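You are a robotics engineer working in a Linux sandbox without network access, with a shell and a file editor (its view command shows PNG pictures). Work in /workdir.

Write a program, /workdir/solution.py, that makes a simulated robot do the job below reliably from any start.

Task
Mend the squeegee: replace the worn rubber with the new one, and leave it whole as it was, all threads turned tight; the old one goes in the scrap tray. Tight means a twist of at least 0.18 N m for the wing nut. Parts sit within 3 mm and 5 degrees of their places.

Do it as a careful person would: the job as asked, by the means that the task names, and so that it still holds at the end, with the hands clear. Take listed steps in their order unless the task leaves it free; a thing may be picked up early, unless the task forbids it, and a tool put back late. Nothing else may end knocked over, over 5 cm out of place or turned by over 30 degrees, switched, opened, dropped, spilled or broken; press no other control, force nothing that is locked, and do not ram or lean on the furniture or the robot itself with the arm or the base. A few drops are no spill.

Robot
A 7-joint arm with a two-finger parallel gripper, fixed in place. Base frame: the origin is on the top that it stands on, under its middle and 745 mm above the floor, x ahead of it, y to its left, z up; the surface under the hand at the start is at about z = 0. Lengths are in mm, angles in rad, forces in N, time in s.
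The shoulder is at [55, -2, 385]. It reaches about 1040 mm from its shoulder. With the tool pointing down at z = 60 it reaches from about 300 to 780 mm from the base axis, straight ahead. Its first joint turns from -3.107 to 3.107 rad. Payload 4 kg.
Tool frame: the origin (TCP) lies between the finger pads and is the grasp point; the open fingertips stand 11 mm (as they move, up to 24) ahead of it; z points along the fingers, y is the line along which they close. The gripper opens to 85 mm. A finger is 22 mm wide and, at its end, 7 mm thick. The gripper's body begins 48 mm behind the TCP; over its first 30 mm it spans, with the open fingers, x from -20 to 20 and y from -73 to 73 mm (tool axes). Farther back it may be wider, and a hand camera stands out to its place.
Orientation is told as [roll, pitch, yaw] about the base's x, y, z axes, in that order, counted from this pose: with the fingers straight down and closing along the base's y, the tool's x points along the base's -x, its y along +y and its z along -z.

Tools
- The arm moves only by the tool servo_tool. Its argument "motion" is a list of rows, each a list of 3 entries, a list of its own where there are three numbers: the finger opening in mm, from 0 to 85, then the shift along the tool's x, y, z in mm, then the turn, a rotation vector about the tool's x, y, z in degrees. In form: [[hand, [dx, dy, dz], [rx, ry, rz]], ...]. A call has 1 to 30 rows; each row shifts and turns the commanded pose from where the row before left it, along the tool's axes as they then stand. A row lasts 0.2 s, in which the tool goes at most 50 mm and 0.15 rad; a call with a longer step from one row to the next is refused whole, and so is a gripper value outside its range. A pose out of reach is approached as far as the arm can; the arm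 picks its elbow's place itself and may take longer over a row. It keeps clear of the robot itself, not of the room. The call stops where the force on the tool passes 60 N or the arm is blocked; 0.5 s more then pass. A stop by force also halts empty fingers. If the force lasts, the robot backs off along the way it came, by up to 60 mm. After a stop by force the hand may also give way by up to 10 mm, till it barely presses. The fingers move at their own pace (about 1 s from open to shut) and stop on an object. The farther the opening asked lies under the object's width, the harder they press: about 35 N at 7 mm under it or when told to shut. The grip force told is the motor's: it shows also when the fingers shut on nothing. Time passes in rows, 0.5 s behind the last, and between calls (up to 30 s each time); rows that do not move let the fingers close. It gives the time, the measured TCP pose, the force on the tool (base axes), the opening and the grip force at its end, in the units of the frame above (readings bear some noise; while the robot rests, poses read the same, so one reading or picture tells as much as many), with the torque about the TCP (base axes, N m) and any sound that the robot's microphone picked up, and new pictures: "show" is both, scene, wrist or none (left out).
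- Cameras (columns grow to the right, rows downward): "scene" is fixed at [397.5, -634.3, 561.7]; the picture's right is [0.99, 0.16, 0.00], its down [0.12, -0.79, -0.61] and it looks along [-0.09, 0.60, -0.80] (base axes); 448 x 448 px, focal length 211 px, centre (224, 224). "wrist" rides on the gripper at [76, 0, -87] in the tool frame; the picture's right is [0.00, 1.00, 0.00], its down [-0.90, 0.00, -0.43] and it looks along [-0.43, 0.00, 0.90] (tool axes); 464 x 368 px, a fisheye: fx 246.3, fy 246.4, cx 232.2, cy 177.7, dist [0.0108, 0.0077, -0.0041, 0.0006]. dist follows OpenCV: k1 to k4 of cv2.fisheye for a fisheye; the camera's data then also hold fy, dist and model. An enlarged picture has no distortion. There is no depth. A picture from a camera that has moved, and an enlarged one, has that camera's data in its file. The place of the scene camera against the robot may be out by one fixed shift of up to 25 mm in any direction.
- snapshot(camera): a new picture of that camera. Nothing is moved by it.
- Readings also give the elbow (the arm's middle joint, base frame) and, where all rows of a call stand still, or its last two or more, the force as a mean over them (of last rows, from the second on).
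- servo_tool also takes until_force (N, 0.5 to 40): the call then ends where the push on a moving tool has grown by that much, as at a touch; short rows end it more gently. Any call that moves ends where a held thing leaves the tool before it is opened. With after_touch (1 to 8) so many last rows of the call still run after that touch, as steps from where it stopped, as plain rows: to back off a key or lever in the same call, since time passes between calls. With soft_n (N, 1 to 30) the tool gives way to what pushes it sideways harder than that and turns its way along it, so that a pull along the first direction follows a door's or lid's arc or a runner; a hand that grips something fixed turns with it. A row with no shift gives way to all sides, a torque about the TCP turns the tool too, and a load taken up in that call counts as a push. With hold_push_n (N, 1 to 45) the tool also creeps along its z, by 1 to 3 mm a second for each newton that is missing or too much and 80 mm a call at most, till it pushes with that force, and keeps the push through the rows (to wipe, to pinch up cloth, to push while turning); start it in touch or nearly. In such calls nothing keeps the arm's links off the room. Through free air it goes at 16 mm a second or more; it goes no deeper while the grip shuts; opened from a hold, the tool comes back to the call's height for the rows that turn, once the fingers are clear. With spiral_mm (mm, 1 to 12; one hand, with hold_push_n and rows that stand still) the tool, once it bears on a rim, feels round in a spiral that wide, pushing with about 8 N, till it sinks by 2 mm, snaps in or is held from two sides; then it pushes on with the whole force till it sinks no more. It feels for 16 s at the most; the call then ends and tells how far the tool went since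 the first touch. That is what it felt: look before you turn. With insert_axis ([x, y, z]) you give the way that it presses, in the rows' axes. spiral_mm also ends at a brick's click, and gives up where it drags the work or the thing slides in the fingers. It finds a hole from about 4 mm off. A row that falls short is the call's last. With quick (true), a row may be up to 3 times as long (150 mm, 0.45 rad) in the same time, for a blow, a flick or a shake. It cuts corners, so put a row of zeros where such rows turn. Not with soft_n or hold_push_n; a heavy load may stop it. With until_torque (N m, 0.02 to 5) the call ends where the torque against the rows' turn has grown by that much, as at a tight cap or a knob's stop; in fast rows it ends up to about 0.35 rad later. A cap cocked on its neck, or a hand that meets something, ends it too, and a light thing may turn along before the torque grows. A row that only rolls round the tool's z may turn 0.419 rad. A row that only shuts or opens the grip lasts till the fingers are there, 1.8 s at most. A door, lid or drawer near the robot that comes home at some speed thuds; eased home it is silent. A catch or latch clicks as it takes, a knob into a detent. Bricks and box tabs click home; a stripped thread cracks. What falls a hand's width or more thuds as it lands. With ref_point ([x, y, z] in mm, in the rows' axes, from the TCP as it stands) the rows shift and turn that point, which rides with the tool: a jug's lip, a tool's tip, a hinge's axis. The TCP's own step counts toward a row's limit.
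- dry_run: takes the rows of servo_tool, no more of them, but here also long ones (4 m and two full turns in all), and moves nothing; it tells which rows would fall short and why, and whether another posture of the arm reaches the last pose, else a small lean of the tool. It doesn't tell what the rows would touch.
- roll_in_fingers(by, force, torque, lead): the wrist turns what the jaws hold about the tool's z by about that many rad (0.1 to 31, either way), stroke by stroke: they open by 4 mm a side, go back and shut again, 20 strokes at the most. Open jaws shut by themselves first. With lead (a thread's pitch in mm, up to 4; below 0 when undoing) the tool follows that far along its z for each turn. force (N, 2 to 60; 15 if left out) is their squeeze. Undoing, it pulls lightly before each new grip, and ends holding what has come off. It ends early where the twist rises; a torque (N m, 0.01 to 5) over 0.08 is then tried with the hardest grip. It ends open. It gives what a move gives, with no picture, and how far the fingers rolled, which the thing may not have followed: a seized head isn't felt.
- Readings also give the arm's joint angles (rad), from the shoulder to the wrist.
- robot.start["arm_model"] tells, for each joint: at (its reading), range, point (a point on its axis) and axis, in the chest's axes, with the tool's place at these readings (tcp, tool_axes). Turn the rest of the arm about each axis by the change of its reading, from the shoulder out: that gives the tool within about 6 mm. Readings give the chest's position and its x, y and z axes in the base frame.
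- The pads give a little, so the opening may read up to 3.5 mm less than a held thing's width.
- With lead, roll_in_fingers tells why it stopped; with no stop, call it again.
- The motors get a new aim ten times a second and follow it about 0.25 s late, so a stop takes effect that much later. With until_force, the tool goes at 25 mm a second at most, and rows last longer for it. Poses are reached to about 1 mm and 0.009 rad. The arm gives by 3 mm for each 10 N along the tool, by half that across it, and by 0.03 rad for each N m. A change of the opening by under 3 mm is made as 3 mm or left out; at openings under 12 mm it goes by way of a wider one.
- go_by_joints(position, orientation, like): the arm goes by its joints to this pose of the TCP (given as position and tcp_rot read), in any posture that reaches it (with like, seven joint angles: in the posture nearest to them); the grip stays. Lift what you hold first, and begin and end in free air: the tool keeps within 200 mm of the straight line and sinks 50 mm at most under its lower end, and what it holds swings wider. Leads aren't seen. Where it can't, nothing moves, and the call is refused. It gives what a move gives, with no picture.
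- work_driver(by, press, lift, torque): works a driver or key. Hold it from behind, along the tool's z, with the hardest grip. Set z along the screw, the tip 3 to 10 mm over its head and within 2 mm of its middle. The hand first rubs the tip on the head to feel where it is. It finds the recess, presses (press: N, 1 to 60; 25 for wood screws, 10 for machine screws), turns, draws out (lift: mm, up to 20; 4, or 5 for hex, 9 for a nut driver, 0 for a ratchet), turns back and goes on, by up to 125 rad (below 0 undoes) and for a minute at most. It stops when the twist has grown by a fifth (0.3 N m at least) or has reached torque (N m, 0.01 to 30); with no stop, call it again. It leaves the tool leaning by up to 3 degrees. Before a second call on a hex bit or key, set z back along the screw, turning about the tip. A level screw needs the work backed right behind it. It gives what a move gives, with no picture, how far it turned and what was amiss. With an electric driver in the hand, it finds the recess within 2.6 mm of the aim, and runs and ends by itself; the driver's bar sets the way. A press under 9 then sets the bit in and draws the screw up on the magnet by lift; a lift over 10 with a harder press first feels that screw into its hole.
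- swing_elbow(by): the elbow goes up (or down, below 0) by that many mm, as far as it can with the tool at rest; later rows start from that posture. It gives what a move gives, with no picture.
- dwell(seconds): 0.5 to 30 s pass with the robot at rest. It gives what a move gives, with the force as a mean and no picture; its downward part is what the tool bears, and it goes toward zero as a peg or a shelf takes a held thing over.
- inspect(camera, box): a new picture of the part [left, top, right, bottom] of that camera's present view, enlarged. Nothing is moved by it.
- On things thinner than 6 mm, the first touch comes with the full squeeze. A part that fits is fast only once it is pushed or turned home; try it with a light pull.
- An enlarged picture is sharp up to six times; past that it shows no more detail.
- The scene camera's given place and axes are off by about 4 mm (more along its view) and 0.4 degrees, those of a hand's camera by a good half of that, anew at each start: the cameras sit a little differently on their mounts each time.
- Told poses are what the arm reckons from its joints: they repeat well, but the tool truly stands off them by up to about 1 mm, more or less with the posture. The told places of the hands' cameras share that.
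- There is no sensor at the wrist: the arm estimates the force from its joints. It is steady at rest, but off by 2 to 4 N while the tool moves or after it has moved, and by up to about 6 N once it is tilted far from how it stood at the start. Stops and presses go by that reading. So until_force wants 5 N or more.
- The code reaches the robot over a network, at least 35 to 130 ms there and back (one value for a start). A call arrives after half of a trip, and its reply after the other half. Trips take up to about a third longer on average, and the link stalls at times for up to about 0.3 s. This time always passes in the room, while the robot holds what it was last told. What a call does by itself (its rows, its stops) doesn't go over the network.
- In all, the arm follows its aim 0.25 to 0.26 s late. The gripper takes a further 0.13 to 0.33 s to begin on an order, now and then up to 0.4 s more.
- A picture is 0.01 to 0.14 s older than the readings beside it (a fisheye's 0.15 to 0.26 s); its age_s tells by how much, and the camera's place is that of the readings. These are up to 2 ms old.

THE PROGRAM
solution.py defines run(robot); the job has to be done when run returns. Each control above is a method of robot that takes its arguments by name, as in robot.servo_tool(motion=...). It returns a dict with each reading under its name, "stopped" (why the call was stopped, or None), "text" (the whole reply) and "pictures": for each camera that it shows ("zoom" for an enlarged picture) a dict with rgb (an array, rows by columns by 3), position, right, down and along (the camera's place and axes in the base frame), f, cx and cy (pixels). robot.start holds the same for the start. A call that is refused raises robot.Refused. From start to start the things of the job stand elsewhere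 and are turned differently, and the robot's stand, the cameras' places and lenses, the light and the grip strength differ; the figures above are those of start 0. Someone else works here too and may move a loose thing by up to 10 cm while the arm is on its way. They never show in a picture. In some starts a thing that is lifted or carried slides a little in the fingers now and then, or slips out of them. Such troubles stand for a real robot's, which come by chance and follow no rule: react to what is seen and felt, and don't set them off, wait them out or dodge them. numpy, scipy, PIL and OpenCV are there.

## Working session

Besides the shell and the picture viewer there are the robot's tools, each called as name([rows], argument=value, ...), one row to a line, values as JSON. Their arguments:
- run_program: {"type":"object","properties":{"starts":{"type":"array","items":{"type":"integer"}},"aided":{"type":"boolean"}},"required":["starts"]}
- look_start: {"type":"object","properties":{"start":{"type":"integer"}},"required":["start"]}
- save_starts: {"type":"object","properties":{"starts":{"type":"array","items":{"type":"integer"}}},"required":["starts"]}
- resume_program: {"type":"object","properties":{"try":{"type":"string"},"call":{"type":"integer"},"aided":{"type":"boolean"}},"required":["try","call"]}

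Start 0 reads:
clock: 0.0
position: [158.9, -420.9, 308.0]
tcp_rot: [0.0, 0.0, 0.0]
contact_force: [0.0, 0.0, 0.0]
wrist_torque: [0.0, 0.0, 0.0]
grip_width: 85.1
grasp_force: 0.1
joint angles: [-1.281, 0.387, 0.086, 1.705, -0.038, 1.051, -1.763]
elbow: [100.0, -154.9, 773.9]
chest position: [-0.0, -0.2, 384.8]
chest axes: [[1.0, 0.0, 0.0], [0.0, 1.0, 0.0], [0.0, 0.0, 1.0]]
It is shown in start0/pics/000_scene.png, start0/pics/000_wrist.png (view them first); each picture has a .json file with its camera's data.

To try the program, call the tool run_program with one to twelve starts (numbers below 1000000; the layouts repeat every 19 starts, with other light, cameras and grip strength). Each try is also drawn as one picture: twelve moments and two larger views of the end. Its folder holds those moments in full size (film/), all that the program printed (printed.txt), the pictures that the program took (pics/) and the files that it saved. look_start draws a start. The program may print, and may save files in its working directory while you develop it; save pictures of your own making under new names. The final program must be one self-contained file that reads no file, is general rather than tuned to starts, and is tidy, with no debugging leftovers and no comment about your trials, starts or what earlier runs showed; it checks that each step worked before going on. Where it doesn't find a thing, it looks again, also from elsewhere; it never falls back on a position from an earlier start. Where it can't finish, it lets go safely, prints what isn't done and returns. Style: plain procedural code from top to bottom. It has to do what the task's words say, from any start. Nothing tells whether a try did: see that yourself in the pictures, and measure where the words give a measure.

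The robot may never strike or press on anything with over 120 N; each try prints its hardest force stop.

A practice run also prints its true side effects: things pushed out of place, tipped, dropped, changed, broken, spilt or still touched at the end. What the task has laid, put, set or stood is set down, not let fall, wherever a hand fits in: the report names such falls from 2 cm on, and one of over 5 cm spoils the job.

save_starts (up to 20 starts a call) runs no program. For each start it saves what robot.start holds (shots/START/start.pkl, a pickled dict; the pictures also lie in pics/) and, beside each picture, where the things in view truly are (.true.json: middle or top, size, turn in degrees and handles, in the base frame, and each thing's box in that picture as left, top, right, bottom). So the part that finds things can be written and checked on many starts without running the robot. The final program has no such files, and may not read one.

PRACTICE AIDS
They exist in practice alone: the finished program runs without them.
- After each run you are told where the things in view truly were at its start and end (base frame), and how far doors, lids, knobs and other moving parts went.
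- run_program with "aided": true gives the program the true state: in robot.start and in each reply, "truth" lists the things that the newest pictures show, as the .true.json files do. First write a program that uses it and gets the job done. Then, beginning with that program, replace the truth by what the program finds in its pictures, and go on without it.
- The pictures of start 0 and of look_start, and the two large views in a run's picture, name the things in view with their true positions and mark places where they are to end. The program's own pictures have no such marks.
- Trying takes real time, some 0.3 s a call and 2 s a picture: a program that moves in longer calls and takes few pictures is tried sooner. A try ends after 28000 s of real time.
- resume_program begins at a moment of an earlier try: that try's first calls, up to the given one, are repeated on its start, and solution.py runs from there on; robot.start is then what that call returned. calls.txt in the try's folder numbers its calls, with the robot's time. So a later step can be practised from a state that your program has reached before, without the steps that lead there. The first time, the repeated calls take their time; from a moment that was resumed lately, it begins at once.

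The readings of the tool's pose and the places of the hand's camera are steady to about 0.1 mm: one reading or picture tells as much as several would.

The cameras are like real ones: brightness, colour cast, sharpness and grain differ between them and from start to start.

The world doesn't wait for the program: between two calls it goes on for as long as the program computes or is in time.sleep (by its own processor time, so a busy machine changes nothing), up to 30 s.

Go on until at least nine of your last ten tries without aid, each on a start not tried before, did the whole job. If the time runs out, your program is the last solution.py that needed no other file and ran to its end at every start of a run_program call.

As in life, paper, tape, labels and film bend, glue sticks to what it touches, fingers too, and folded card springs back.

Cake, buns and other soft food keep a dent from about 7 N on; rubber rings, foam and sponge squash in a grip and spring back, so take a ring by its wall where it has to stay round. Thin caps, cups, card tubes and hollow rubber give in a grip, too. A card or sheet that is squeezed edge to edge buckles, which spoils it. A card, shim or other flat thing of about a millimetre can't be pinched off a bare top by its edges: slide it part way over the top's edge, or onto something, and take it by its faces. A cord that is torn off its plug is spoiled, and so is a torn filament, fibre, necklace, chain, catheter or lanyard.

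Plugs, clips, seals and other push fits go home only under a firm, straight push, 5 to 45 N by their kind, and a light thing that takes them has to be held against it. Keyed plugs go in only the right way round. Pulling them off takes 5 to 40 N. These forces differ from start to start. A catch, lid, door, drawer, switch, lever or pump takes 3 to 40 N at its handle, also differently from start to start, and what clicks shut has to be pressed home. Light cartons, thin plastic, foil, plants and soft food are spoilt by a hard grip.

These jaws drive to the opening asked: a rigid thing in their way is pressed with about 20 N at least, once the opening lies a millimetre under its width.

View /workdir/start0/pics/000_scene.png

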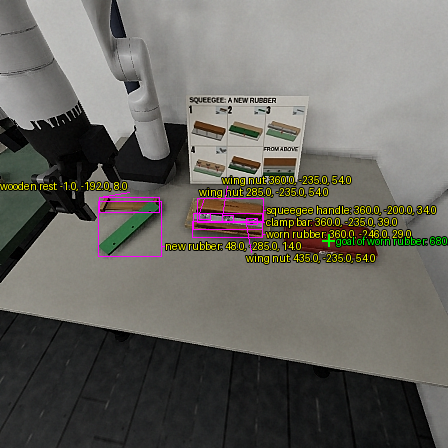

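View /workdir/start0/pics/000_wrist.png

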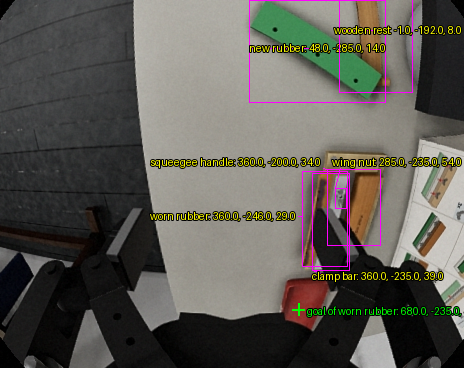

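```bash
cd /workdir; ls -laR . | head -50; cat start0/pics/*.json; nproc; python3 -c "import cv2, scipy, numpy; print(cv2.__version__, scipy.__version__, numpy.__version__)"
```

```text
.:
total 16
drwxr-xr-x  4 agent agent 4096 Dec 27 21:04 .
drwxr-xr-x 22 root  root  4096 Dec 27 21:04 ..
drwxr-xr-x  2 agent agent 4096 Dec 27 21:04 pics
drwxr-xr-x  3 agent agent 4096 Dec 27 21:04 start0

./pics:
total 8
drwxr-xr-x 2 agent agent 4096 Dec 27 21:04 .
drwxr-xr-x 4 agent agent 4096 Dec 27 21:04 ..

./start0:
total 12
drwxr-xr-x 3 agent agent 4096 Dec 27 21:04 .
drwxr-xr-x 4 agent agent 4096 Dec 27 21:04 ..
drwxr-xr-x 2 agent agent 4096 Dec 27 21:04 pics

./start0/pics:
total 548
drwxr-xr-x 2 agent agent   4096 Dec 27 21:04 .
drwxr-xr-x 3 agent agent   4096 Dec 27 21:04 ..
-rw-r--r-- 1 agent agent    194 Jan  1  1970 000_scene.json
-rw-r--r-- 1 agent agent 288305 Jan  1  1970 000_scene.png
-rw-r--r-- 1 agent agent    265 Jan  1  1970 000_wrist.json
-rw-r--r-- 1 agent agent 250421 Jan  1  1970 000_wrist.png
{"position": [397.5, -634.3, 561.7], "right": [0.9878, 0.1554, 0.0], "down": [0.1237, -0.786, -0.6057], "along": [-0.0942, 0.5984, -0.7957], "f": 211.0, "cx": 224.0, "cy": 224.0, "age_s": 0.019}{"position": [84.0, -420.6, 395.0], "right": [-0.0003, 1.0, 0.0004], "down": [0.9027, 0.0, 0.4303], "along": [0.4303, 0.0005, -0.9027], "f": 246.3, "cx": 232.2, "cy": 177.7, "fy": 246.4, "dist": [0.0108, 0.0077, -0.0041, 0.0006], "model": "fisheye", "age_s": 0.179}2
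4.12.0 1.16.1 2.3.5
```

save_starts(starts=[0,1,2,3,4,5,6,7,8,9,10,11,12,13,14,15,16,17,18])

```text
shots/0: start.pkl, pics/000_scene.true.json, pics/000_wrist.true.json
shots/1: start.pkl, pics/000_scene.true.json, pics/000_wrist.true.json
shots/2: start.pkl, pics/000_scene.true.json, pics/000_wrist.true.json
shots/3: start.pkl, pics/000_scene.true.json, pics/000_wrist.true.json
shots/4: start.pkl, pics/000_scene.true.json, pics/000_wrist.true.json
shots/5: start.pkl, pics/000_scene.true.json, pics/000_wrist.true.json
shots/6: start.pkl, pics/000_scene.true.json, pics/000_wrist.true.json
shots/7: start.pkl, pics/000_scene.true.json, pics/000_wrist.true.json
shots/8: start.pkl, pics/000_scene.true.json, pics/000_wrist.true.json
shots/9: start.pkl, pics/000_scene.true.json, pics/000_wrist.true.json
shots/10: start.pkl, pics/000_scene.true.json, pics/000_wrist.true.json
shots/11: start.pkl, pics/000_scene.true.json, pics/000_wrist.true.json
shots/12: start.pkl, pics/000_scene.true.json, pics/000_wrist.true.json
shots/13: start.pkl, pics/000_scene.true.json, pics/000_wrist.true.json
shots/14: start.pkl, pics/000_scene.true.json, pics/000_wrist.true.json
shots/15: start.pkl, pics/000_scene.true.json, pics/000_wrist.true.json
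shots/16: start.pkl, pics/000_scene.true.json, pics/000_wrist.true.json
shots/17: start.pkl, pics/000_scene.true.json, pics/000_wrist.true.json
shots/18: start.pkl, pics/000_scene.true.json, pics/000_wrist.true.json
```

```bash
cd /workdir; ls -R shots/0; python3 -c "
import json,pickle
for f in ['scene','wrist']:
    print(json.dumps(json.load(open(f'shots/0/pics/000_{f}.true.json'))))
s=pickle.load(open('shots/0/start.pkl','rb'))
for k,v in s.items():
    if k!='pictures': print(k,':',v)
for k,v in s['pictures'].items(): print(k,{a:(b if a!='rgb' else b.shape) for a,b in v.items()})
"
```

```text
shots/0:
pics
start.pkl

shots/0/pics:
000_scene.json
000_scene.png
000_scene.true.json
000_wrist.json
000_wrist.png
000_wrist.true.json
{"time_s": 0.0, "things": [{"name": "new rubber", "centre": [48.0, -285.0, 14.0], "size": [220.0, 50.0, 9.0], "yaw": -118.0, "tilt": 5, "foot_top_z": [0.0, 27.0], "box": [98, 201, 161, 256]}, {"name": "clamp bar", "centre": [360.0, -235.0, 39.0], "size": [220.0, 24.0, 12.0], "yaw": 0.0, "tilt": 0, "foot_top_z": [33.0, 45.0], "box": [193, 213, 262, 229]}, {"name": "wing nut", "centre": [285.0, -235.0, 54.0], "size": [34.0, 14.0, 19.0], "yaw": 0.0, "tilt": 0, "foot_top_z": [45.0, 63.0], "box": [199, 213, 210, 219]}, {"name": "wing nut", "centre": [360.0, -235.0, 54.0], "size": [34.0, 14.0, 19.0], "yaw": 0.0, "tilt": 0, "foot_top_z": [45.0, 63.0], "box": [222, 215, 233, 222]}, {"name": "wing nut", "centre": [435.0, -235.0, 54.0], "size": [34.0, 14.0, 19.0], "yaw": 0.0, "tilt": 0, "foot_top_z": [45.0, 63.0], "box": [246, 218, 257, 224]}, {"name": "worn rubber", "centre": [360.0, -246.0, 29.0], "size": [220.0, 50.0, 9.0], "yaw": 0.0, "tilt": 0, "foot_top_z": [24.0, 33.0], "box": [192, 221, 262, 237]}, {"name": "scrap", "top": [680.0, -235.0, 4.0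], "size": [264.0, 104.0], "yaw": 0.0}, {"name": "wooden rest", "centre": [-1.0, -192.0, 8.0], "size": [194.0, 60.0, 16.0], "yaw": 7.0, "tilt": 0, "foot_top_z": [0.0, 16.0], "box": [99, 197, 159, 212]}, {"name": "squeegee handle", "centre": [360.0, -200.0, 34.0], "size": [220.0, 99.0, 36.0], "yaw": 0.0, "tilt": 0, "foot_top_z": [16.0, 52.0], "box": [197, 198, 263, 222]}]}
{"time_s": 0.0, "things": [{"name": "new rubber", "centre": [48.0, -285.0, 14.0], "size": [220.0, 50.0, 9.0], "yaw": -118.0, "tilt": 5, "foot_top_z": [0.0, 27.0], "box": [249, 0, 385, 102]}, {"name": "clamp bar", "centre": [360.0, -235.0, 39.0], "size": [220.0, 24.0, 12.0], "yaw": 0.0, "tilt": 0, "foot_top_z": [33.0, 45.0], "box": [312, 173, 349, 270]}, {"name": "wing nut", "centre": [285.0, -235.0, 54.0], "size": [34.0, 14.0, 19.0], "yaw": 0.0, "tilt": 0, "foot_top_z": [45.0, 63.0], "box": [335, 188, 346, 208]}, {"name": "wing nut", "centre": [360.0, -235.0, 54.0], "size": [34.0, 14.0, 19.0], "yaw": 0.0, "tilt": 0, "foot_top_z": [45.0, 63.0]}, {"name": "wing nut", "centre": [435.0, -235.0, 54.0], "size": [34.0, 14.0, 19.0], "yaw": 0.0, "tilt": 0, "foot_top_z": [45.0, 63.0]}, {"name": "worn rubber", "centre": [360.0, -246.0, 29.0], "size": [220.0, 50.0, 9.0], "yaw": 0.0, "tilt": 0, "foot_top_z": [24.0, 33.0], "box": [302, 171, 347, 266]}, {"name": "scrap", "top": [680.0, -235.0, 4.0], "size": [264.0, 104.0], "yaw": 0.0}, {"name": "wooden rest", "centre": [-1.0, -192.0, 8.0], "size": [194.0, 60.0, 16.0], "yaw": 7.0, "tilt": 0, "foot_top_z": [0.0, 16.0], "box": [339, -34, 412, 92]}, {"name": "squeegee handle", "centre": [360.0, -200.0, 34.0], "size": [220.0, 99.0, 36.0], "yaw": 0.0, "tilt": 0, "foot_top_z": [16.0, 52.0], "box": [327, 169, 380, 245]}]}
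stopped : None
text : clock: 0.0
position: [158.9, -420.9, 308.0]
tcp_rot: [0.0, 0.0, 0.0]
contact_force: [0.0, 0.0, 0.0]
wrist_torque: [0.0, 0.0, 0.0]
grip_width: 85.1
grasp_force: 0.1
joint angles: [-1.281, 0.387, 0.086, 1.705, -0.038, 1.051, -1.763]
elbow: [100.0, -154.9, 773.9]
chest position: [-0.0, -0.2, 384.8]
chest axes: [[1.0, 0.0, 0.0], [0.0, 1.0, 0.0], [0.0, 0.0, 1.0]]
clock : 0.0
position : [158.9, -420.9, 308.0]
tcp_rot : [0.0, 0.0, 0.0]
contact_force : [0.0, 0.0, 0.0]
wrist_torque : [0.0, 0.0, 0.0]
grip_width : 85.1
grasp_force : 0.1
joint angles : [-1.281, 0.387, 0.086, 1.705, -0.038, 1.051, -1.763]
elbow : [100.0, -154.9, 773.9]
chest position : [-0.0, -0.2, 384.8]
chest axes : [[1.0, 0.0, 0.0], [0.0, 1.0, 0.0], [0.0, 0.0, 1.0]]
arm_model : {'at': [-1.28072, 0.38799, 0.08622, 1.70484, -0.0377, 1.04982, -1.76243], 'range': [[-3.05433, 3.05433], [-2.19911, 2.19911], [-3.05433, 3.05433], [0.03491, 2.53073], [-3.05433, 3.05433], [-2.04204, 2.04204], [-3.05433, 3.05433]], 'point': [[60.0, 0.0, -128.3], [54.8, -1.5, 0.0], [71.5, -79.6, 194.8], [100.5, -154.6, 389.3], [141.2, -330.8, 285.5], [158.8, -421.0, 232.8], [159.0, -421.0, 65.4]], 'axis': [[0.0, 0.0, 1.0], [0.9582, 0.286, 0.0], [-0.1082, 0.3625, -0.9257], [0.9775, 0.2085, -0.0326], [-0.1651, 0.8518, 0.4972], [0.9817, 0.1903, 0.0001], [-0.0002, 0.0006, 1.0]], 'slides': [False, False, False, False, False, False, False], 'tcp': [159.1, -421.1, -76.7], 'tool_axes': [[-1.0, 0.0001, -0.0002], [0.0001, 1.0, -0.0006], [0.0002, -0.0006, -1.0]]}
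scene {'position': array([ 397.5, -634.3,  561.7]), 'right': array([0.9878, 0.1554, 0.    ]), 'down': array([ 0.1237, -0.786 , -0.6057]), 'along': array([-0.0942,  0.5984, -0.7957]), 'f': 211.0, 'cx': 224.0, 'cy': 224.0, 'age_s': 0.019, 'rgb': (448, 448, 3)}
wrist {'position': array([  84. , -420.6,  395. ]), 'right': array([-3.e-04,  1.e+00,  4.e-04]), 'down': array([0.9027, 0.    , 0.4303]), 'along': array([ 4.303e-01,  5.000e-04, -9.027e-01]), 'f': 246.3, 'cx': 232.2, 'cy': 177.7, 'fy': 246.4, 'dist': array([ 0.0108,  0.0077, -0.0041,  0.0006]), 'model': 'fisheye', 'age_s': 0.179, 'rgb': (368, 464, 3)}
```

```bash
cd /workdir; mkdir -p tmp; python3 -c "
import pickle,numpy as np,cv2
ims=[];iw=[]
for i in range(20):
    s=pickle.load(open(f'shots/{min(i,18)}/start.pkl','rb'))
    a=s['pictures']['scene']['rgb'].copy(); cv2.putText(a,str(i),(5,25),0,0.8,(255,255,0),2); ims.append(a)
    a=s['pictures']['wrist']['rgb'].copy(); cv2.putText(a,str(i),(5,25),0,0.8,(255,255,0),2); iw.append(a)
    print(i,s['position'],s['tcp_rot'],s['pictures']['scene']['position'],s['pictures']['scene']['f'],a.shape, s['pictures']['wrist']['f'])
for n,l in (('scene',ims),('wrist',iw)):
    m=np.vstack([np.hstack(l[r*4:r*4+4]) for r in range(5)])
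    cv2.imwrite(f'tmp/all_{n}.png',m[...,::-1])
"
```

```text
0 [158.9, -420.9, 308.0] [0.0, 0.0, 0.0] [ 397.5 -634.3  561.7] 211.0 (368, 464, 3) 246.3
1 [555.7, 11.8, 309.3] [0.0, 0.0, -0.001] [ 66.2 493.9 562.9] 177.4 (368, 464, 3) 246.3
2 [251.0, 436.5, 338.9] [0.0, 0.0, 0.0] [ 226.2 -628.7  568.5] 207.3 (368, 464, 3) 246.3
3 [516.7, -216.0, 345.0] [0.002, -0.002, -0.005] [ 232.8 -490.8  561.6] 167.2 (368, 464, 3) 246.3
4 [386.3, 172.1, 283.4] [0.001, -0.002, 0.002] [  63.8 -631.8  569.8] 228.1 (368, 464, 3) 246.3
5 [299.2, 349.3, 346.7] [0.0, 0.0, 0.0] [  66.1 -483.4  570.4] 170.0 (368, 464, 3) 246.3
6 [294.5, 352.7, 362.3] [0.0, 0.0, 0.0] [ 398.5 -624.1  578.6] 188.4 (368, 464, 3) 246.3
7 [437.4, -232.5, 367.1] [0.0, 0.0, 0.0] [  63.2 -487.8  723.6] 174.9 (368, 464, 3) 246.3
8 [554.8, -26.2, 265.6] [0.0, 0.0, 0.0] [227.  632.8 724.1] 214.4 (368, 464, 3) 246.3
9 [470.1, 115.0, 319.2] [0.002, 0.0, 0.0] [  61.1 -488.   722.1] 204.6 (368, 464, 3) 246.3
10 [419.2, 242.8, 309.2] [-0.002, 0.0, -0.002] [ 56.  488.5 719.8] 207.3 (368, 464, 3) 246.3
11 [86.5, 451.9, 315.1] [0.0, 0.0, 0.002] [387.  495.3 560.3] 181.0 (368, 464, 3) 246.3
12 [298.1, -454.5, 304.8] [0.0, 0.0, 0.0] [ 403.2 -631.7  724.1] 231.6 (368, 464, 3) 246.3
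13 [481.3, -252.2, 333.3] [0.0, 0.0, 0.0] [ 226.5 -485.8  561.6] 184.5 (368, 464, 3) 246.3
14 [429.1, -252.7, 264.2] [0.0, 0.0, 0.0] [ 228.  -643.   718.7] 192.1 (368, 464, 3) 246.3
15 [298.5, -454.0, 300.0] [0.0, 0.0, 0.0] [  61.6 -502.1  719.2] 168.0 (368, 464, 3) 246.3
16 [286.5, 397.3, 361.0] [0.0, 0.0, 0.0] [400.2 632.3 563.3] 230.0 (368, 464, 3) 246.3
17 [351.1, -331.2, 280.4] [0.0, 0.0, 0.0] [ 400.6 -641.7  717.7] 213.1 (368, 464, 3) 246.3
18 [590.4, -18.7, 282.8] [0.0, -0.001, 0.0] [  61.1 -491.   720.6] 167.8 (368, 464, 3) 246.3
19 [590.4, -18.7, 282.8] [0.0, -0.001, 0.0] [  61.1 -491.   720.6] 167.8 (368, 464, 3) 246.3
```

View /workdir/tmp/all_scene.png

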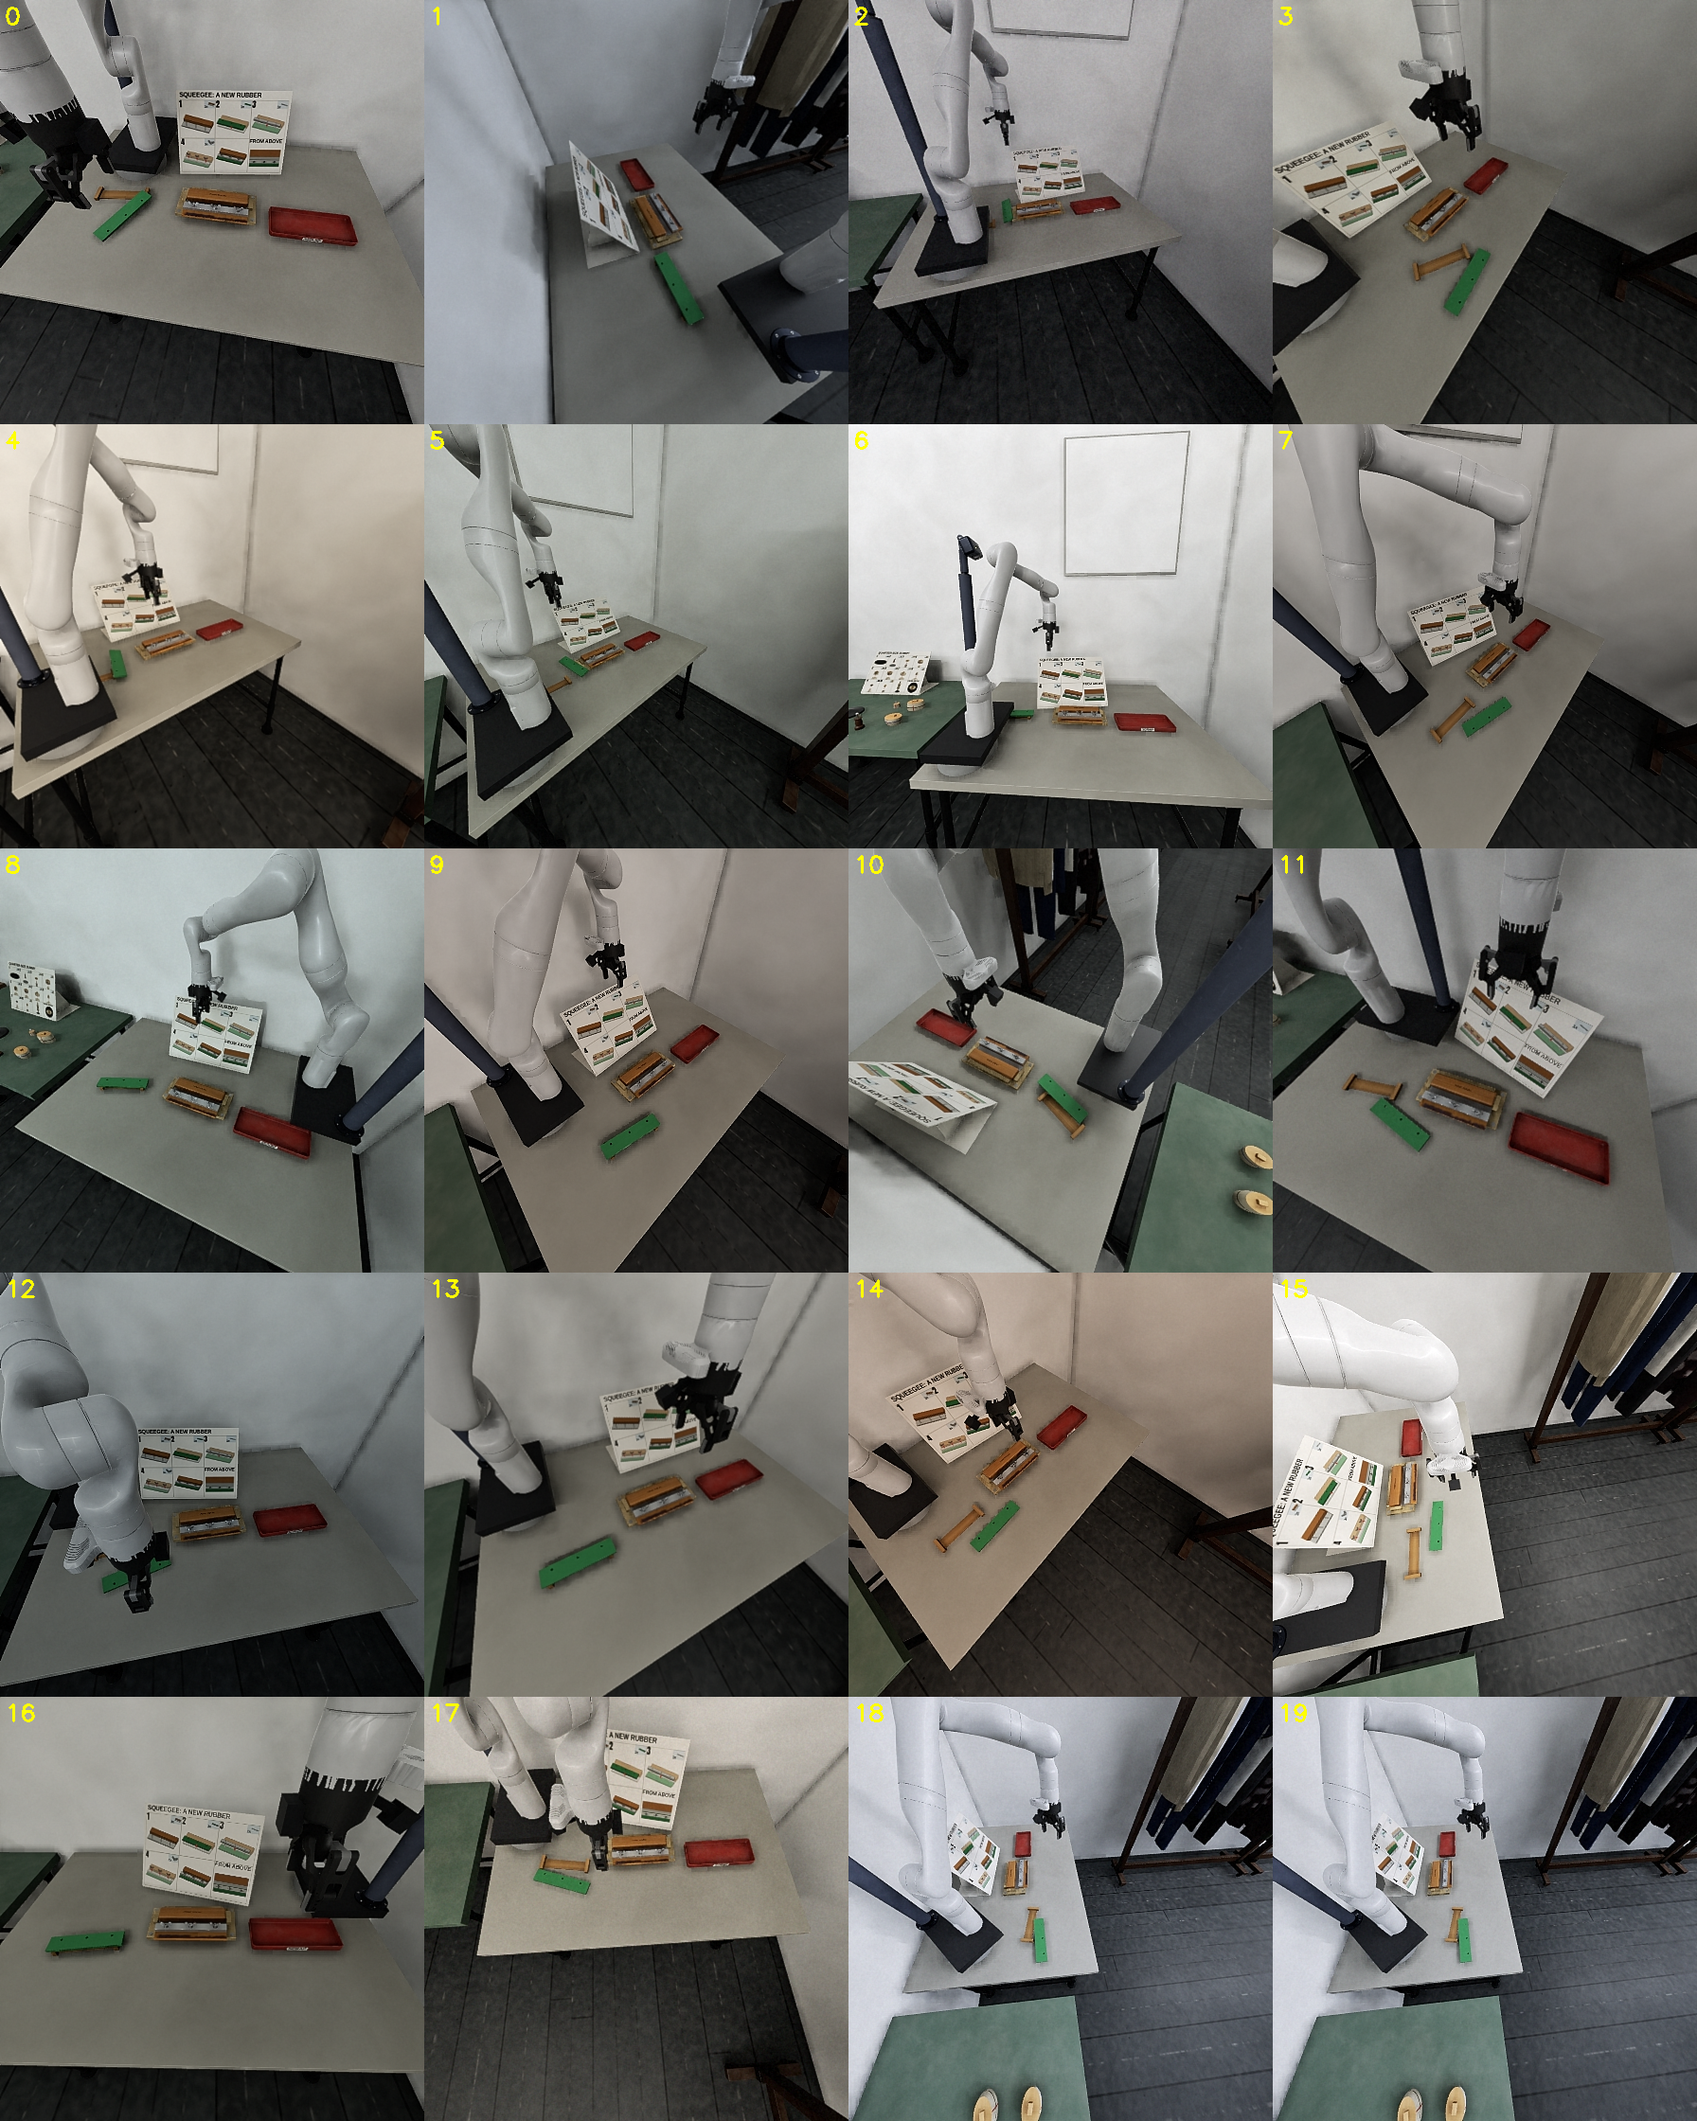

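```bash
cd /workdir; python3 -c "
import json
for i in range(19):
    t=json.load(open(f'shots/{i}/pics/000_scene.true.json'))['things']
    print('--',i)
    for x in t: print('  ',x['name'],x.get('centre',x.get('top')),x['size'],x['yaw'],x.get('tilt'),x.get('foot_top_z'))
"
```

```text
-- 0
   new rubber [48.0, -285.0, 14.0] [220.0, 50.0, 9.0] -118.0 5 [0.0, 27.0]
   clamp bar [360.0, -235.0, 39.0] [220.0, 24.0, 12.0] 0.0 0 [33.0, 45.0]
   wing nut [285.0, -235.0, 54.0] [34.0, 14.0, 19.0] 0.0 0 [45.0, 63.0]
   wing nut [360.0, -235.0, 54.0] [34.0, 14.0, 19.0] 0.0 0 [45.0, 63.0]
   wing nut [435.0, -235.0, 54.0] [34.0, 14.0, 19.0] 0.0 0 [45.0, 63.0]
   worn rubber [360.0, -246.0, 29.0] [220.0, 50.0, 9.0] 0.0 0 [24.0, 33.0]
   scrap [680.0, -235.0, 4.0] [264.0, 104.0] 0.0 None None
   wooden rest [-1.0, -192.0, 8.0] [194.0, 60.0, 16.0] 7.0 0 [0.0, 16.0]
   squeegee handle [360.0, -200.0, 34.0] [220.0, 99.0, 36.0] 0.0 0 [16.0, 52.0]
-- 1
   new rubber [179.0, 306.0, 21.0] [220.0, 50.0, 9.0] 1.0 0 [16.0, 25.0]
   clamp bar [460.0, 215.0, 39.0] [220.0, 24.0, 12.0] 0.0 0 [33.0, 45.0]
   wing nut [385.0, 215.0, 54.0] [34.0, 14.0, 19.0] 0.0 0 [45.0, 63.0]
   wing nut [460.0, 215.0, 54.0] [34.0, 14.0, 19.0] 0.0 0 [45.0, 63.0]
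   wing nut [535.0, 215.0, 54.0] [34.0, 14.0, 19.0] 0.0 0 [45.0, 63.0]
   worn rubber [460.0, 204.0, 29.0] [220.0, 50.0, 9.0] 0.0 0 [24.0, 33.0]
   scrap [780.0, 215.0, 4.0] [264.0, 104.0] 0.0 None None
   squeegee handle [460.0, 250.0, 34.0] [220.0, 99.0, 36.0] 0.0 0 [16.0, 52.0]
   scrap tray [780.0, 215.0, 13.0] [270.0, 110.0, 25.0] 0.0 0 [0.0, 25.0]
-- 2
   new rubber [200.0, 301.0, 14.0] [220.0, 50.0, 9.0] 91.0 20 [0.0, 27.0]
   clamp bar [360.0, 215.0, 39.0] [220.0, 24.0, 12.0] 0.0 0 [33.0, 45.0]
   wing nut [285.0, 215.0, 54.0] [34.0, 14.0, 19.0] 0.0 0 [45.0, 63.0]
   wing nut [360.0, 215.0, 54.0] [34.0, 14.0, 19.0] 0.0 0 [45.0, 63.0]
   wing nut [435.0, 215.0, 54.0] [34.0, 14.0, 19.0] 0.0 0 [45.0, 63.0]
   worn rubber [360.0, 204.0, 29.0] [220.0, 50.0, 9.0] 0.0 0 [24.0, 33.0]
   scrap [680.0, 215.0, 4.0] [264.0, 104.0] 0.0 None None
   leaflet [481.0, 485.0, 133.0] [420.0, 193.0, 265.0] 6.0 0 [0.0, 265.0]
   squeegee handle [360.0, 250.0, 34.0] [220.0, 99.0, 36.0] 0.0 0 [16.0, 52.0]
-- 3
   new rubber [318.0, -381.0, 5.0] [220.0, 50.0, 9.0] -173.0 0 [0.0, 9.0]
   clamp bar [460.0, -135.0, 39.0] [220.0, 24.0, 12.0] 0.0 0 [33.0, 45.0]
   wing nut [385.0, -135.0, 54.0] [34.0, 14.0, 19.0] 0.0 0 [45.0, 63.0]
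   wing nut [460.0, -135.0, 54.0] [34.0, 14.0, 19.0] 0.0 0 [45.0, 63.0]
   wing nut [535.0, -135.0, 54.0] [34.0, 14.0, 19.0] 0.0 0 [45.0, 63.0]
   worn rubber [460.0, -146.0, 29.0] [220.0, 50.0, 9.0] 0.0 0 [24.0, 33.0]
   scrap [780.0, -135.0, 4.0] [264.0, 104.0] 0.0 None None
   squeegee handle [460.0, -100.0, 34.0] [220.0, 99.0, 36.0] 0.0 0 [16.0, 52.0]
   wooden rest [306.0, -265.0, 8.0] [194.0, 60.0, 16.0] -31.0 0 [0.0, 16.0]
   scrap tray [780.0, -135.0, 13.0] [270.0, 110.0, 25.0] 0.0 0 [0.0, 25.0]
-- 4
   new rubber [215.0, 236.0, 14.0] [220.0, 50.0, 9.0] 80.0 17 [0.0, 28.0]
   clamp bar [460.0, 215.0, 39.0] [220.0, 24.0, 12.0] 0.0 0 [33.0, 45.0]
   wing nut [385.0, 215.0, 54.0] [34.0, 14.0, 19.0] 0.0 0 [45.0, 63.0]
   wing nut [460.0, 215.0, 54.0] [34.0, 14.0, 19.0] 0.0 0 [45.0, 63.0]
   wing nut [535.0, 215.0, 54.0] [34.0, 14.0, 19.0] 0.0 0 [45.0, 63.0]
   worn rubber [460.0, 204.0, 29.0] [220.0, 50.0, 9.0] 0.0 0 [24.0, 33.0]
   scrap [780.0, 215.0, 4.0] [264.0, 104.0] 0.0 None None
   squeegee handle [460.0, 250.0, 34.0] [220.0, 99.0, 36.0] 0.0 0 [16.0, 52.0]
   wooden rest [90.0, 182.0, 8.0] [194.0, 60.0, 16.0] -6.0 0 [0.0, 16.0]
   leaflet [451.0, 559.0, 133.0] [420.0, 193.0, 265.0] 2.0 0 [0.0, 265.0]
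-- 5
   new rubber [294.0, 277.0, 14.0] [220.0, 50.0, 9.0] -81.0 14 [0.0, 28.0]
   clamp bar [460.0, 215.0, 39.0] [220.0, 24.0, 12.0] 0.0 0 [33.0, 45.0]
   wing nut [385.0, 215.0, 54.0] [34.0, 14.0, 19.0] 0.0 0 [45.0, 63.0]
   wing nut [460.0, 215.0, 54.0] [34.0, 14.0, 19.0] 0.0 0 [45.0, 63.0]
   wing nut [535.0, 215.0, 54.0] [34.0, 14.0, 19.0] 0.0 0 [45.0, 63.0]
   worn rubber [460.0, 204.0, 29.0] [220.0, 50.0, 9.0] 0.0 0 [24.0, 33.0]
   scrap [780.0, 215.0, 4.0] [264.0, 104.0] 0.0 None None
   squeegee handle [460.0, 250.0, 34.0] [220.0, 99.0, 36.0] 0.0 0 [16.0, 52.0]
   leaflet [546.0, 528.0, 133.0] [420.0, 193.0, 265.0] 5.0 0 [0.0, 265.0]
   wooden rest [140.0, 194.0, 8.0] [194.0, 60.0, 16.0] 0.0 0 [0.0, 16.0]
-- 6
   new rubber [105.0, 243.0, 21.0] [220.0, 50.0, 9.0] 4.0 0 [16.0, 25.0]
   clamp bar [460.0, 215.0, 39.0] [220.0, 24.0, 12.0] 0.0 0 [33.0, 45.0]
   wing nut [385.0, 215.0, 54.0] [34.0, 14.0, 19.0] 0.0 0 [45.0, 63.0]
   wing nut [460.0, 215.0, 54.0] [34.0, 14.0, 19.0] 0.0 0 [45.0, 63.0]
   wing nut [535.0, 215.0, 54.0] [34.0, 14.0, 19.0] 0.0 0 [45.0, 63.0]
   worn rubber [460.0, 204.0, 29.0] [220.0, 50.0, 9.0] 0.0 0 [24.0, 33.0]
   scrap [780.0, 215.0, 4.0] [264.0, 104.0] 0.0 None None
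   leaflet [417.0, 443.0, 133.0] [420.0, 193.0, 265.0] 7.0 0 [0.0, 265.0]
   squeegee handle [460.0, 250.0, 34.0] [220.0, 99.0, 36.0] 0.0 0 [16.0, 52.0]
   wooden rest [105.0, 243.0, 8.0] [194.0, 60.0, 16.0] 4.0 0 [0.0, 16.0]
-- 7
   new rubber [243.0, -351.0, 5.0] [220.0, 50.0, 9.0] 165.0 0 [0.0, 9.0]
   clamp bar [460.0, -235.0, 39.0] [220.0, 24.0, 12.0] 0.0 0 [33.0, 45.0]
   wing nut [385.0, -235.0, 54.0] [34.0, 14.0, 19.0] 0.0 0 [45.0, 63.0]
   wing nut [460.0, -235.0, 54.0] [34.0, 14.0, 19.0] 0.0 0 [45.0, 63.0]
   wing nut [535.0, -235.0, 54.0] [34.0, 14.0, 19.0] 0.0 0 [45.0, 63.0]
   worn rubber [460.0, -246.0, 29.0] [220.0, 50.0, 9.0] 0.0 0 [24.0, 33.0]
   scrap [780.0, -235.0, 4.0] [264.0, 104.0] 0.0 None None
   squeegee handle [460.0, -200.0, 34.0] [220.0, 99.0, 36.0] 0.0 0 [16.0, 52.0]
   leaflet [454.0, 69.0, 133.0] [420.0, 193.0, 265.0] -13.0 0 [0.0, 265.0]
-- 8
   new rubber [828.0, 259.0, 21.0] [220.0, 50.0, 9.0] -160.0 0 [16.0, 25.0]
   clamp bar [490.0, 235.0, 39.0] [220.0, 24.0, 12.0] 180.0 0 [33.0, 45.0]
   wing nut [565.0, 235.0, 54.0] [34.0, 14.0, 19.0] 180.0 0 [45.0, 63.0]
   wing nut [490.0, 235.0, 54.0] [34.0, 14.0, 19.0] 180.0 0 [45.0, 63.0]
   wing nut [415.0, 235.0, 54.0] [34.0, 14.0, 19.0] 180.0 0 [45.0, 63.0]
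   worn rubber [490.0, 246.0, 29.0] [220.0, 50.0, 9.0] 180.0 0 [24.0, 33.0]
   scrap [170.0, 235.0, 4.0] [264.0, 104.0] 180.0 None None
   leaflet [538.0, -99.0, 133.0] [420.0, 193.0, 265.0] -176.0 0 [0.0, 265.0]
   squeegee handle [490.0, 199.0, 34.0] [220.0, 99.0, 36.0] 180.0 0 [16.0, 52.0]
-- 9
   new rubber [187.0, -309.0, 21.0] [220.0, 50.0, 9.0] -10.0 0 [16.0, 25.0]
   clamp bar [410.0, -185.0, 39.0] [220.0, 24.0, 12.0] 0.0 0 [33.0, 45.0]
   wing nut [335.0, -185.0, 54.0] [34.0, 14.0, 19.0] 0.0 0 [45.0, 63.0]
   wing nut [410.0, -185.0, 54.0] [34.0, 14.0, 19.0] 0.0 0 [45.0, 63.0]
   wing nut [485.0, -185.0, 54.0] [34.0, 14.0, 19.0] 0.0 0 [45.0, 63.0]
   worn rubber [410.0, -196.0, 29.0] [220.0, 50.0, 9.0] 0.0 0 [24.0, 33.0]
   scrap [730.0, -185.0, 4.0] [264.0, 104.0] 0.0 None None
   leaflet [447.0, 101.0, 133.0] [420.0, 193.0, 265.0] 4.0 0 [0.0, 265.0]
   squeegee handle [410.0, -150.0, 34.0] [220.0, 99.0, 36.0] 0.0 0 [16.0, 52.0]
-- 10
   new rubber [152.0, 268.0, 16.0] [220.0, 50.0, 9.0] 163.0 6 [0.0, 31.0]
   clamp bar [460.0, 215.0, 39.0] [220.0, 24.0, 12.0] 0.0 0 [33.0, 45.0]
   wing nut [385.0, 215.0, 54.0] [34.0, 14.0, 19.0] 0.0 0 [45.0, 63.0]
   wing nut [460.0, 215.0, 54.0] [34.0, 14.0, 19.0] 0.0 0 [45.0, 63.0]
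   wing nut [535.0, 215.0, 54.0] [34.0, 14.0, 19.0] 0.0 0 [45.0, 63.0]
   worn rubber [460.0, 204.0, 29.0] [220.0, 50.0, 9.0] 0.0 0 [24.0, 33.0]
   scrap [780.0, 215.0, 4.0] [264.0, 104.0] 0.0 None None
   squeegee handle [460.0, 250.0, 34.0] [220.0, 99.0, 36.0] 0.0 0 [16.0, 52.0]
   leaflet [562.0, 505.0, 133.0] [420.0, 193.0, 265.0] 4.0 0 [0.0, 265.0]
   wooden rest [132.0, 319.0, 8.0] [194.0, 60.0, 16.0] -20.0 0 [0.0, 16.0]
-- 11
   new rubber [386.0, 207.0, 5.0] [220.0, 50.0, 9.0] 76.0 0 [0.0, 9.0]
   clamp bar [285.0, 360.0, 39.0] [220.0, 24.0, 12.0] 90.0 0 [33.0, 45.0]
   wing nut [285.0, 285.0, 54.0] [34.0, 14.0, 19.0] 90.0 0 [45.0, 63.0]
   wing nut [285.0, 360.0, 54.0] [34.0, 14.0, 19.0] 90.0 0 [45.0, 63.0]
   wing nut [285.0, 435.0, 54.0] [34.0, 14.0, 19.0] 90.0 0 [45.0, 63.0]
   worn rubber [296.0, 360.0, 29.0] [220.0, 50.0, 9.0] 90.0 0 [24.0, 33.0]
   scrap [285.0, 680.0, 4.0] [264.0, 104.0] 90.0 None None
   leaflet [-7.0, 455.0, 133.0] [420.0, 193.0, 265.0] 70.0 0 [0.0, 265.0]
   squeegee handle [249.0, 360.0, 34.0] [220.0, 99.0, 36.0] 90.0 0 [16.0, 52.0]
   scrap tray [285.0, 680.0, 13.0] [270.0, 110.0, 25.0] 90.0 0 [0.0, 25.0]
-- 12
   new rubber [197.0, -297.0, 5.0] [220.0, 50.0, 9.0] -164.0 0 [0.0, 9.0]
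   clamp bar [460.0, -185.0, 39.0] [220.0, 24.0, 12.0] 0.0 0 [33.0, 45.0]
   wing nut [385.0, -185.0, 54.0] [34.0, 14.0, 19.0] 0.0 0 [45.0, 63.0]
   wing nut [460.0, -185.0, 54.0] [34.0, 14.0, 19.0] 0.0 0 [45.0, 63.0]
   wing nut [535.0, -185.0, 54.0] [34.0, 14.0, 19.0] 0.0 0 [45.0, 63.0]
   worn rubber [460.0, -196.0, 29.0] [220.0, 50.0, 9.0] 0.0 0 [24.0, 33.0]
   scrap [780.0, -185.0, 4.0] [264.0, 104.0] 0.0 None None
   wooden rest [140.0, -206.0, 8.0] [194.0, 60.0, 16.0] 0.0 0 [0.0, 16.0]
-- 13
   new rubber [142.0, -297.0, 21.0] [220.0, 50.0, 9.0] 2.0 0 [16.0, 25.0]
   clamp bar [460.0, -235.0, 39.0] [220.0, 24.0, 12.0] 0.0 0 [33.0, 45.0]
   wing nut [385.0, -235.0, 54.0] [34.0, 14.0, 19.0] 0.0 0 [45.0, 63.0]
   wing nut [460.0, -235.0, 54.0] [34.0, 14.0, 19.0] 0.0 0 [45.0, 63.0]
   wing nut [535.0, -235.0, 54.0] [34.0, 14.0, 19.0] 0.0 0 [45.0, 63.0]
   worn rubber [460.0, -246.0, 29.0] [220.0, 50.0, 9.0] 0.0 0 [24.0, 33.0]
   scrap [780.0, -235.0, 4.0] [264.0, 104.0] 0.0 None None
   squeegee handle [460.0, -200.0, 34.0] [220.0, 99.0, 36.0] 0.0 0 [16.0, 52.0]
   leaflet [593.0, 81.0, 133.0] [420.0, 193.0, 265.0] 0.0 0 [0.0, 265.0]
   scrap tray [780.0, -235.0, 13.0] [270.0, 110.0, 25.0] 0.0 0 [0.0, 25.0]
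-- 14
   new rubber [188.0, -353.0, 5.0] [220.0, 50.0, 9.0] 2.0 0 [0.0, 9.0]
   clamp bar [410.0, -235.0, 39.0] [220.0, 24.0, 12.0] 0.0 0 [33.0, 45.0]
   wing nut [335.0, -235.0, 54.0] [34.0, 14.0, 19.0] 0.0 0 [45.0, 63.0]
   wing nut [410.0, -235.0, 54.0] [34.0, 14.0, 19.0] 0.0 0 [45.0, 63.0]
   wing nut [485.0, -235.0, 54.0] [34.0, 14.0, 19.0] 0.0 0 [45.0, 63.0]
   worn rubber [410.0, -246.0, 29.0] [220.0, 50.0, 9.0] 0.0 0 [24.0, 33.0]
   scrap [730.0, -235.0, 4.0] [264.0, 104.0] 0.0 None None
   squeegee handle [410.0, -200.0, 34.0] [220.0, 99.0, 36.0] 0.0 0 [16.0, 52.0]
   leaflet [448.0, 94.0, 133.0] [420.0, 193.0, 265.0] -7.0 0 [0.0, 265.0]
   scrap tray [730.0, -235.0, 13.0] [270.0, 110.0, 25.0] 0.0 0 [0.0, 25.0]
   wooden rest [90.0, -256.0, 8.0] [194.0, 60.0, 16.0] 0.0 0 [0.0, 16.0]
-- 15
   new rubber [240.0, -306.0, 5.0] [220.0, 50.0, 9.0] 175.0 0 [0.0, 9.0]
   clamp bar [460.0, -185.0, 39.0] [220.0, 24.0, 12.0] 0.0 0 [33.0, 45.0]
   wing nut [385.0, -185.0, 54.0] [34.0, 14.0, 19.0] 0.0 0 [45.0, 63.0]
   wing nut [460.0, -185.0, 54.0] [34.0, 14.0, 19.0] 0.0 0 [45.0, 63.0]
   wing nut [535.0, -185.0, 54.0] [34.0, 14.0, 19.0] 0.0 0 [45.0, 63.0]
   worn rubber [460.0, -196.0, 29.0] [220.0, 50.0, 9.0] 0.0 0 [24.0, 33.0]
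   scrap [780.0, -185.0, 4.0] [264.0, 104.0] 0.0 None None
   wooden rest [140.0, -206.0, 8.0] [194.0, 60.0, 16.0] 0.0 0 [0.0, 16.0]
   squeegee handle [460.0, -150.0, 34.0] [220.0, 99.0, 36.0] 0.0 0 [16.0, 52.0]
-- 16
   new rubber [807.0, 277.0, 21.0] [220.0, 50.0, 9.0] -173.0 0 [16.0, 25.0]
   clamp bar [490.0, 235.0, 39.0] [220.0, 24.0, 12.0] -180.0 0 [33.0, 45.0]
   wing nut [565.0, 235.0, 54.0] [34.0, 14.0, 19.0] -180.0 0 [45.0, 63.0]
   wing nut [490.0, 235.0, 54.0] [34.0, 14.0, 19.0] -180.0 0 [45.0, 63.0]
   wing nut [415.0, 235.0, 54.0] [34.0, 14.0, 19.0] -180.0 0 [45.0, 63.0]
   worn rubber [490.0, 246.0, 29.0] [220.0, 50.0, 9.0] -180.0 0 [24.0, 33.0]
   scrap [170.0, 235.0, 4.0] [264.0, 104.0] 180.0 None None
   scrap tray [170.0, 235.0, 13.0] [270.0, 110.0, 25.0] 180.0 0 [0.0, 25.0]
   squeegee handle [490.0, 200.0, 34.0] [220.0, 99.0, 36.0] -180.0 0 [16.0, 52.0]
-- 17
   new rubber [146.0, -267.0, 5.0] [220.0, 50.0, 9.0] -20.0 0 [0.0, 9.0]
   clamp bar [460.0, -185.0, 39.0] [220.0, 24.0, 12.0] 0.0 0 [33.0, 45.0]
   wing nut [385.0, -185.0, 54.0] [34.0, 14.0, 19.0] 0.0 0 [45.0, 63.0]
   wing nut [460.0, -185.0, 54.0] [34.0, 14.0, 19.0] 0.0 0 [45.0, 63.0]
   worn rubber [460.0, -196.0, 29.0] [220.0, 50.0, 9.0] 0.0 0 [24.0, 33.0]
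   scrap [780.0, -185.0, 4.0] [264.0, 104.0] 0.0 None None
   squeegee handle [460.0, -150.0, 34.0] [220.0, 99.0, 36.0] 0.0 0 [16.0, 52.0]
   wooden rest [157.0, -192.0, 8.0] [194.0, 60.0, 16.0] -9.0 0 [0.0, 16.0]
-- 18
   new rubber [223.0, -245.0, 7.0] [220.0, 50.0, 9.0] -133.0 3 [0.0, 14.0]
   clamp bar [456.0, 124.0, 39.0] [220.0, 24.0, 12.0] 45.0 0 [33.0, 45.0]
   wing nut [403.0, 71.0, 54.0] [34.0, 14.0, 19.0] 45.0 0 [45.0, 63.0]
   wing nut [456.0, 124.0, 54.0] [34.0, 14.0, 19.0] 45.0 0 [45.0, 63.0]
   wing nut [509.0, 177.0, 54.0] [34.0, 14.0, 19.0] 45.0 0 [45.0, 63.0]
   worn rubber [464.0, 116.0, 29.0] [220.0, 50.0, 9.0] 45.0 0 [24.0, 33.0]
   scrap [682.0, 350.0, 4.0] [264.0, 104.0] 45.0 None None
   squeegee handle [431.0, 149.0, 34.0] [220.0, 99.0, 36.0] 45.0 0 [16.0, 52.0]
```

```bash
cd /workdir; cat > lib0.py <<'EOF'
import numpy as np, cv2, math
from scipy.spatial.transform import Rotation as Rot
R0 = np.diag([-1.0, 1.0, -1.0])
def rot_of(r):
    return Rot.from_euler('xyz', r['tcp_rot']).as_matrix() @ R0
def down(yaw):
    return Rot.from_euler('z', yaw).as_matrix() @ R0
S = {}
def goto(robot, p, R, hand, step=40, show='none', **kw):
    p0, Ra = S['p'], S['R']
    p = np.array(p, float)
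    rv = Rot.from_matrix(Ra.T @ R).as_rotvec()
    n = max(1, int(math.ceil(max(np.linalg.norm(p - p0) / step, np.linalg.norm(rv) / 0.14))))
    rows = []
    Rc = Ra
    for i in range(n):
        rows.append([hand, list(Rc.T @ (p - p0) / n), list(np.degrees(rv / n))])
        Rc = Rc @ Rot.from_rotvec(rv / n).as_matrix()
    for i in range(0, n, 30):
        r = robot.servo_tool(motion=rows[i:i+30], show=show if i + 30 >= n else 'none', **kw)
    S['p'], S['R'] = p, R
    print('goto', p, r['position'], r['tcp_rot'], r['stopped'])
    return r
EOF
cat lib0.py > solution.py; cat >> solution.py <<'EOF'
def run(robot):
    s = robot.start
    S['p'] = np.array(s['position']); S['R'] = rot_of(s)
    robot.inspect(camera='scene', box=[185, 90, 310, 190])
    robot.inspect(camera='scene', box=[185, 100, 230, 145])
    robot.inspect(camera='scene', box=[180, 180, 275, 250])
    robot.inspect(camera='scene', box=[85, 180, 175, 265])
    R = down(math.pi/2)
    r = goto(robot, [360, -235, 250], R, 85, show='both')
    print(r['text'])
    robot.inspect(camera='wrist', box=[132, 0, 332, 150])
    r = goto(robot, [360, -235, 120], R, 85, show='both')
    robot.inspect(camera='wrist', box=[132, 100, 332, 250])
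    r = goto(robot, [360, -270, 110], R, 85, show='both')
    robot.inspect(camera='wrist', box=[172, 100, 292, 200])
    r = goto(robot, [360, -270, 200], R, 85)
    R2 = Rot.from_euler('x', 45, degrees=True).as_matrix() @ R
    r = goto(robot, [360, -290, 200], R2, 85, show='both')
    robot.inspect(camera='wrist', box=[100, 50, 364, 250])
    r = goto(robot, [360, -270, 200], R, 85)
    r = goto(robot, [50, -320, 150], R, 85, show='both')
    robot.inspect(camera='wrist', box=[100, 20, 364, 250])
EOF
```

```text
(no output)
```

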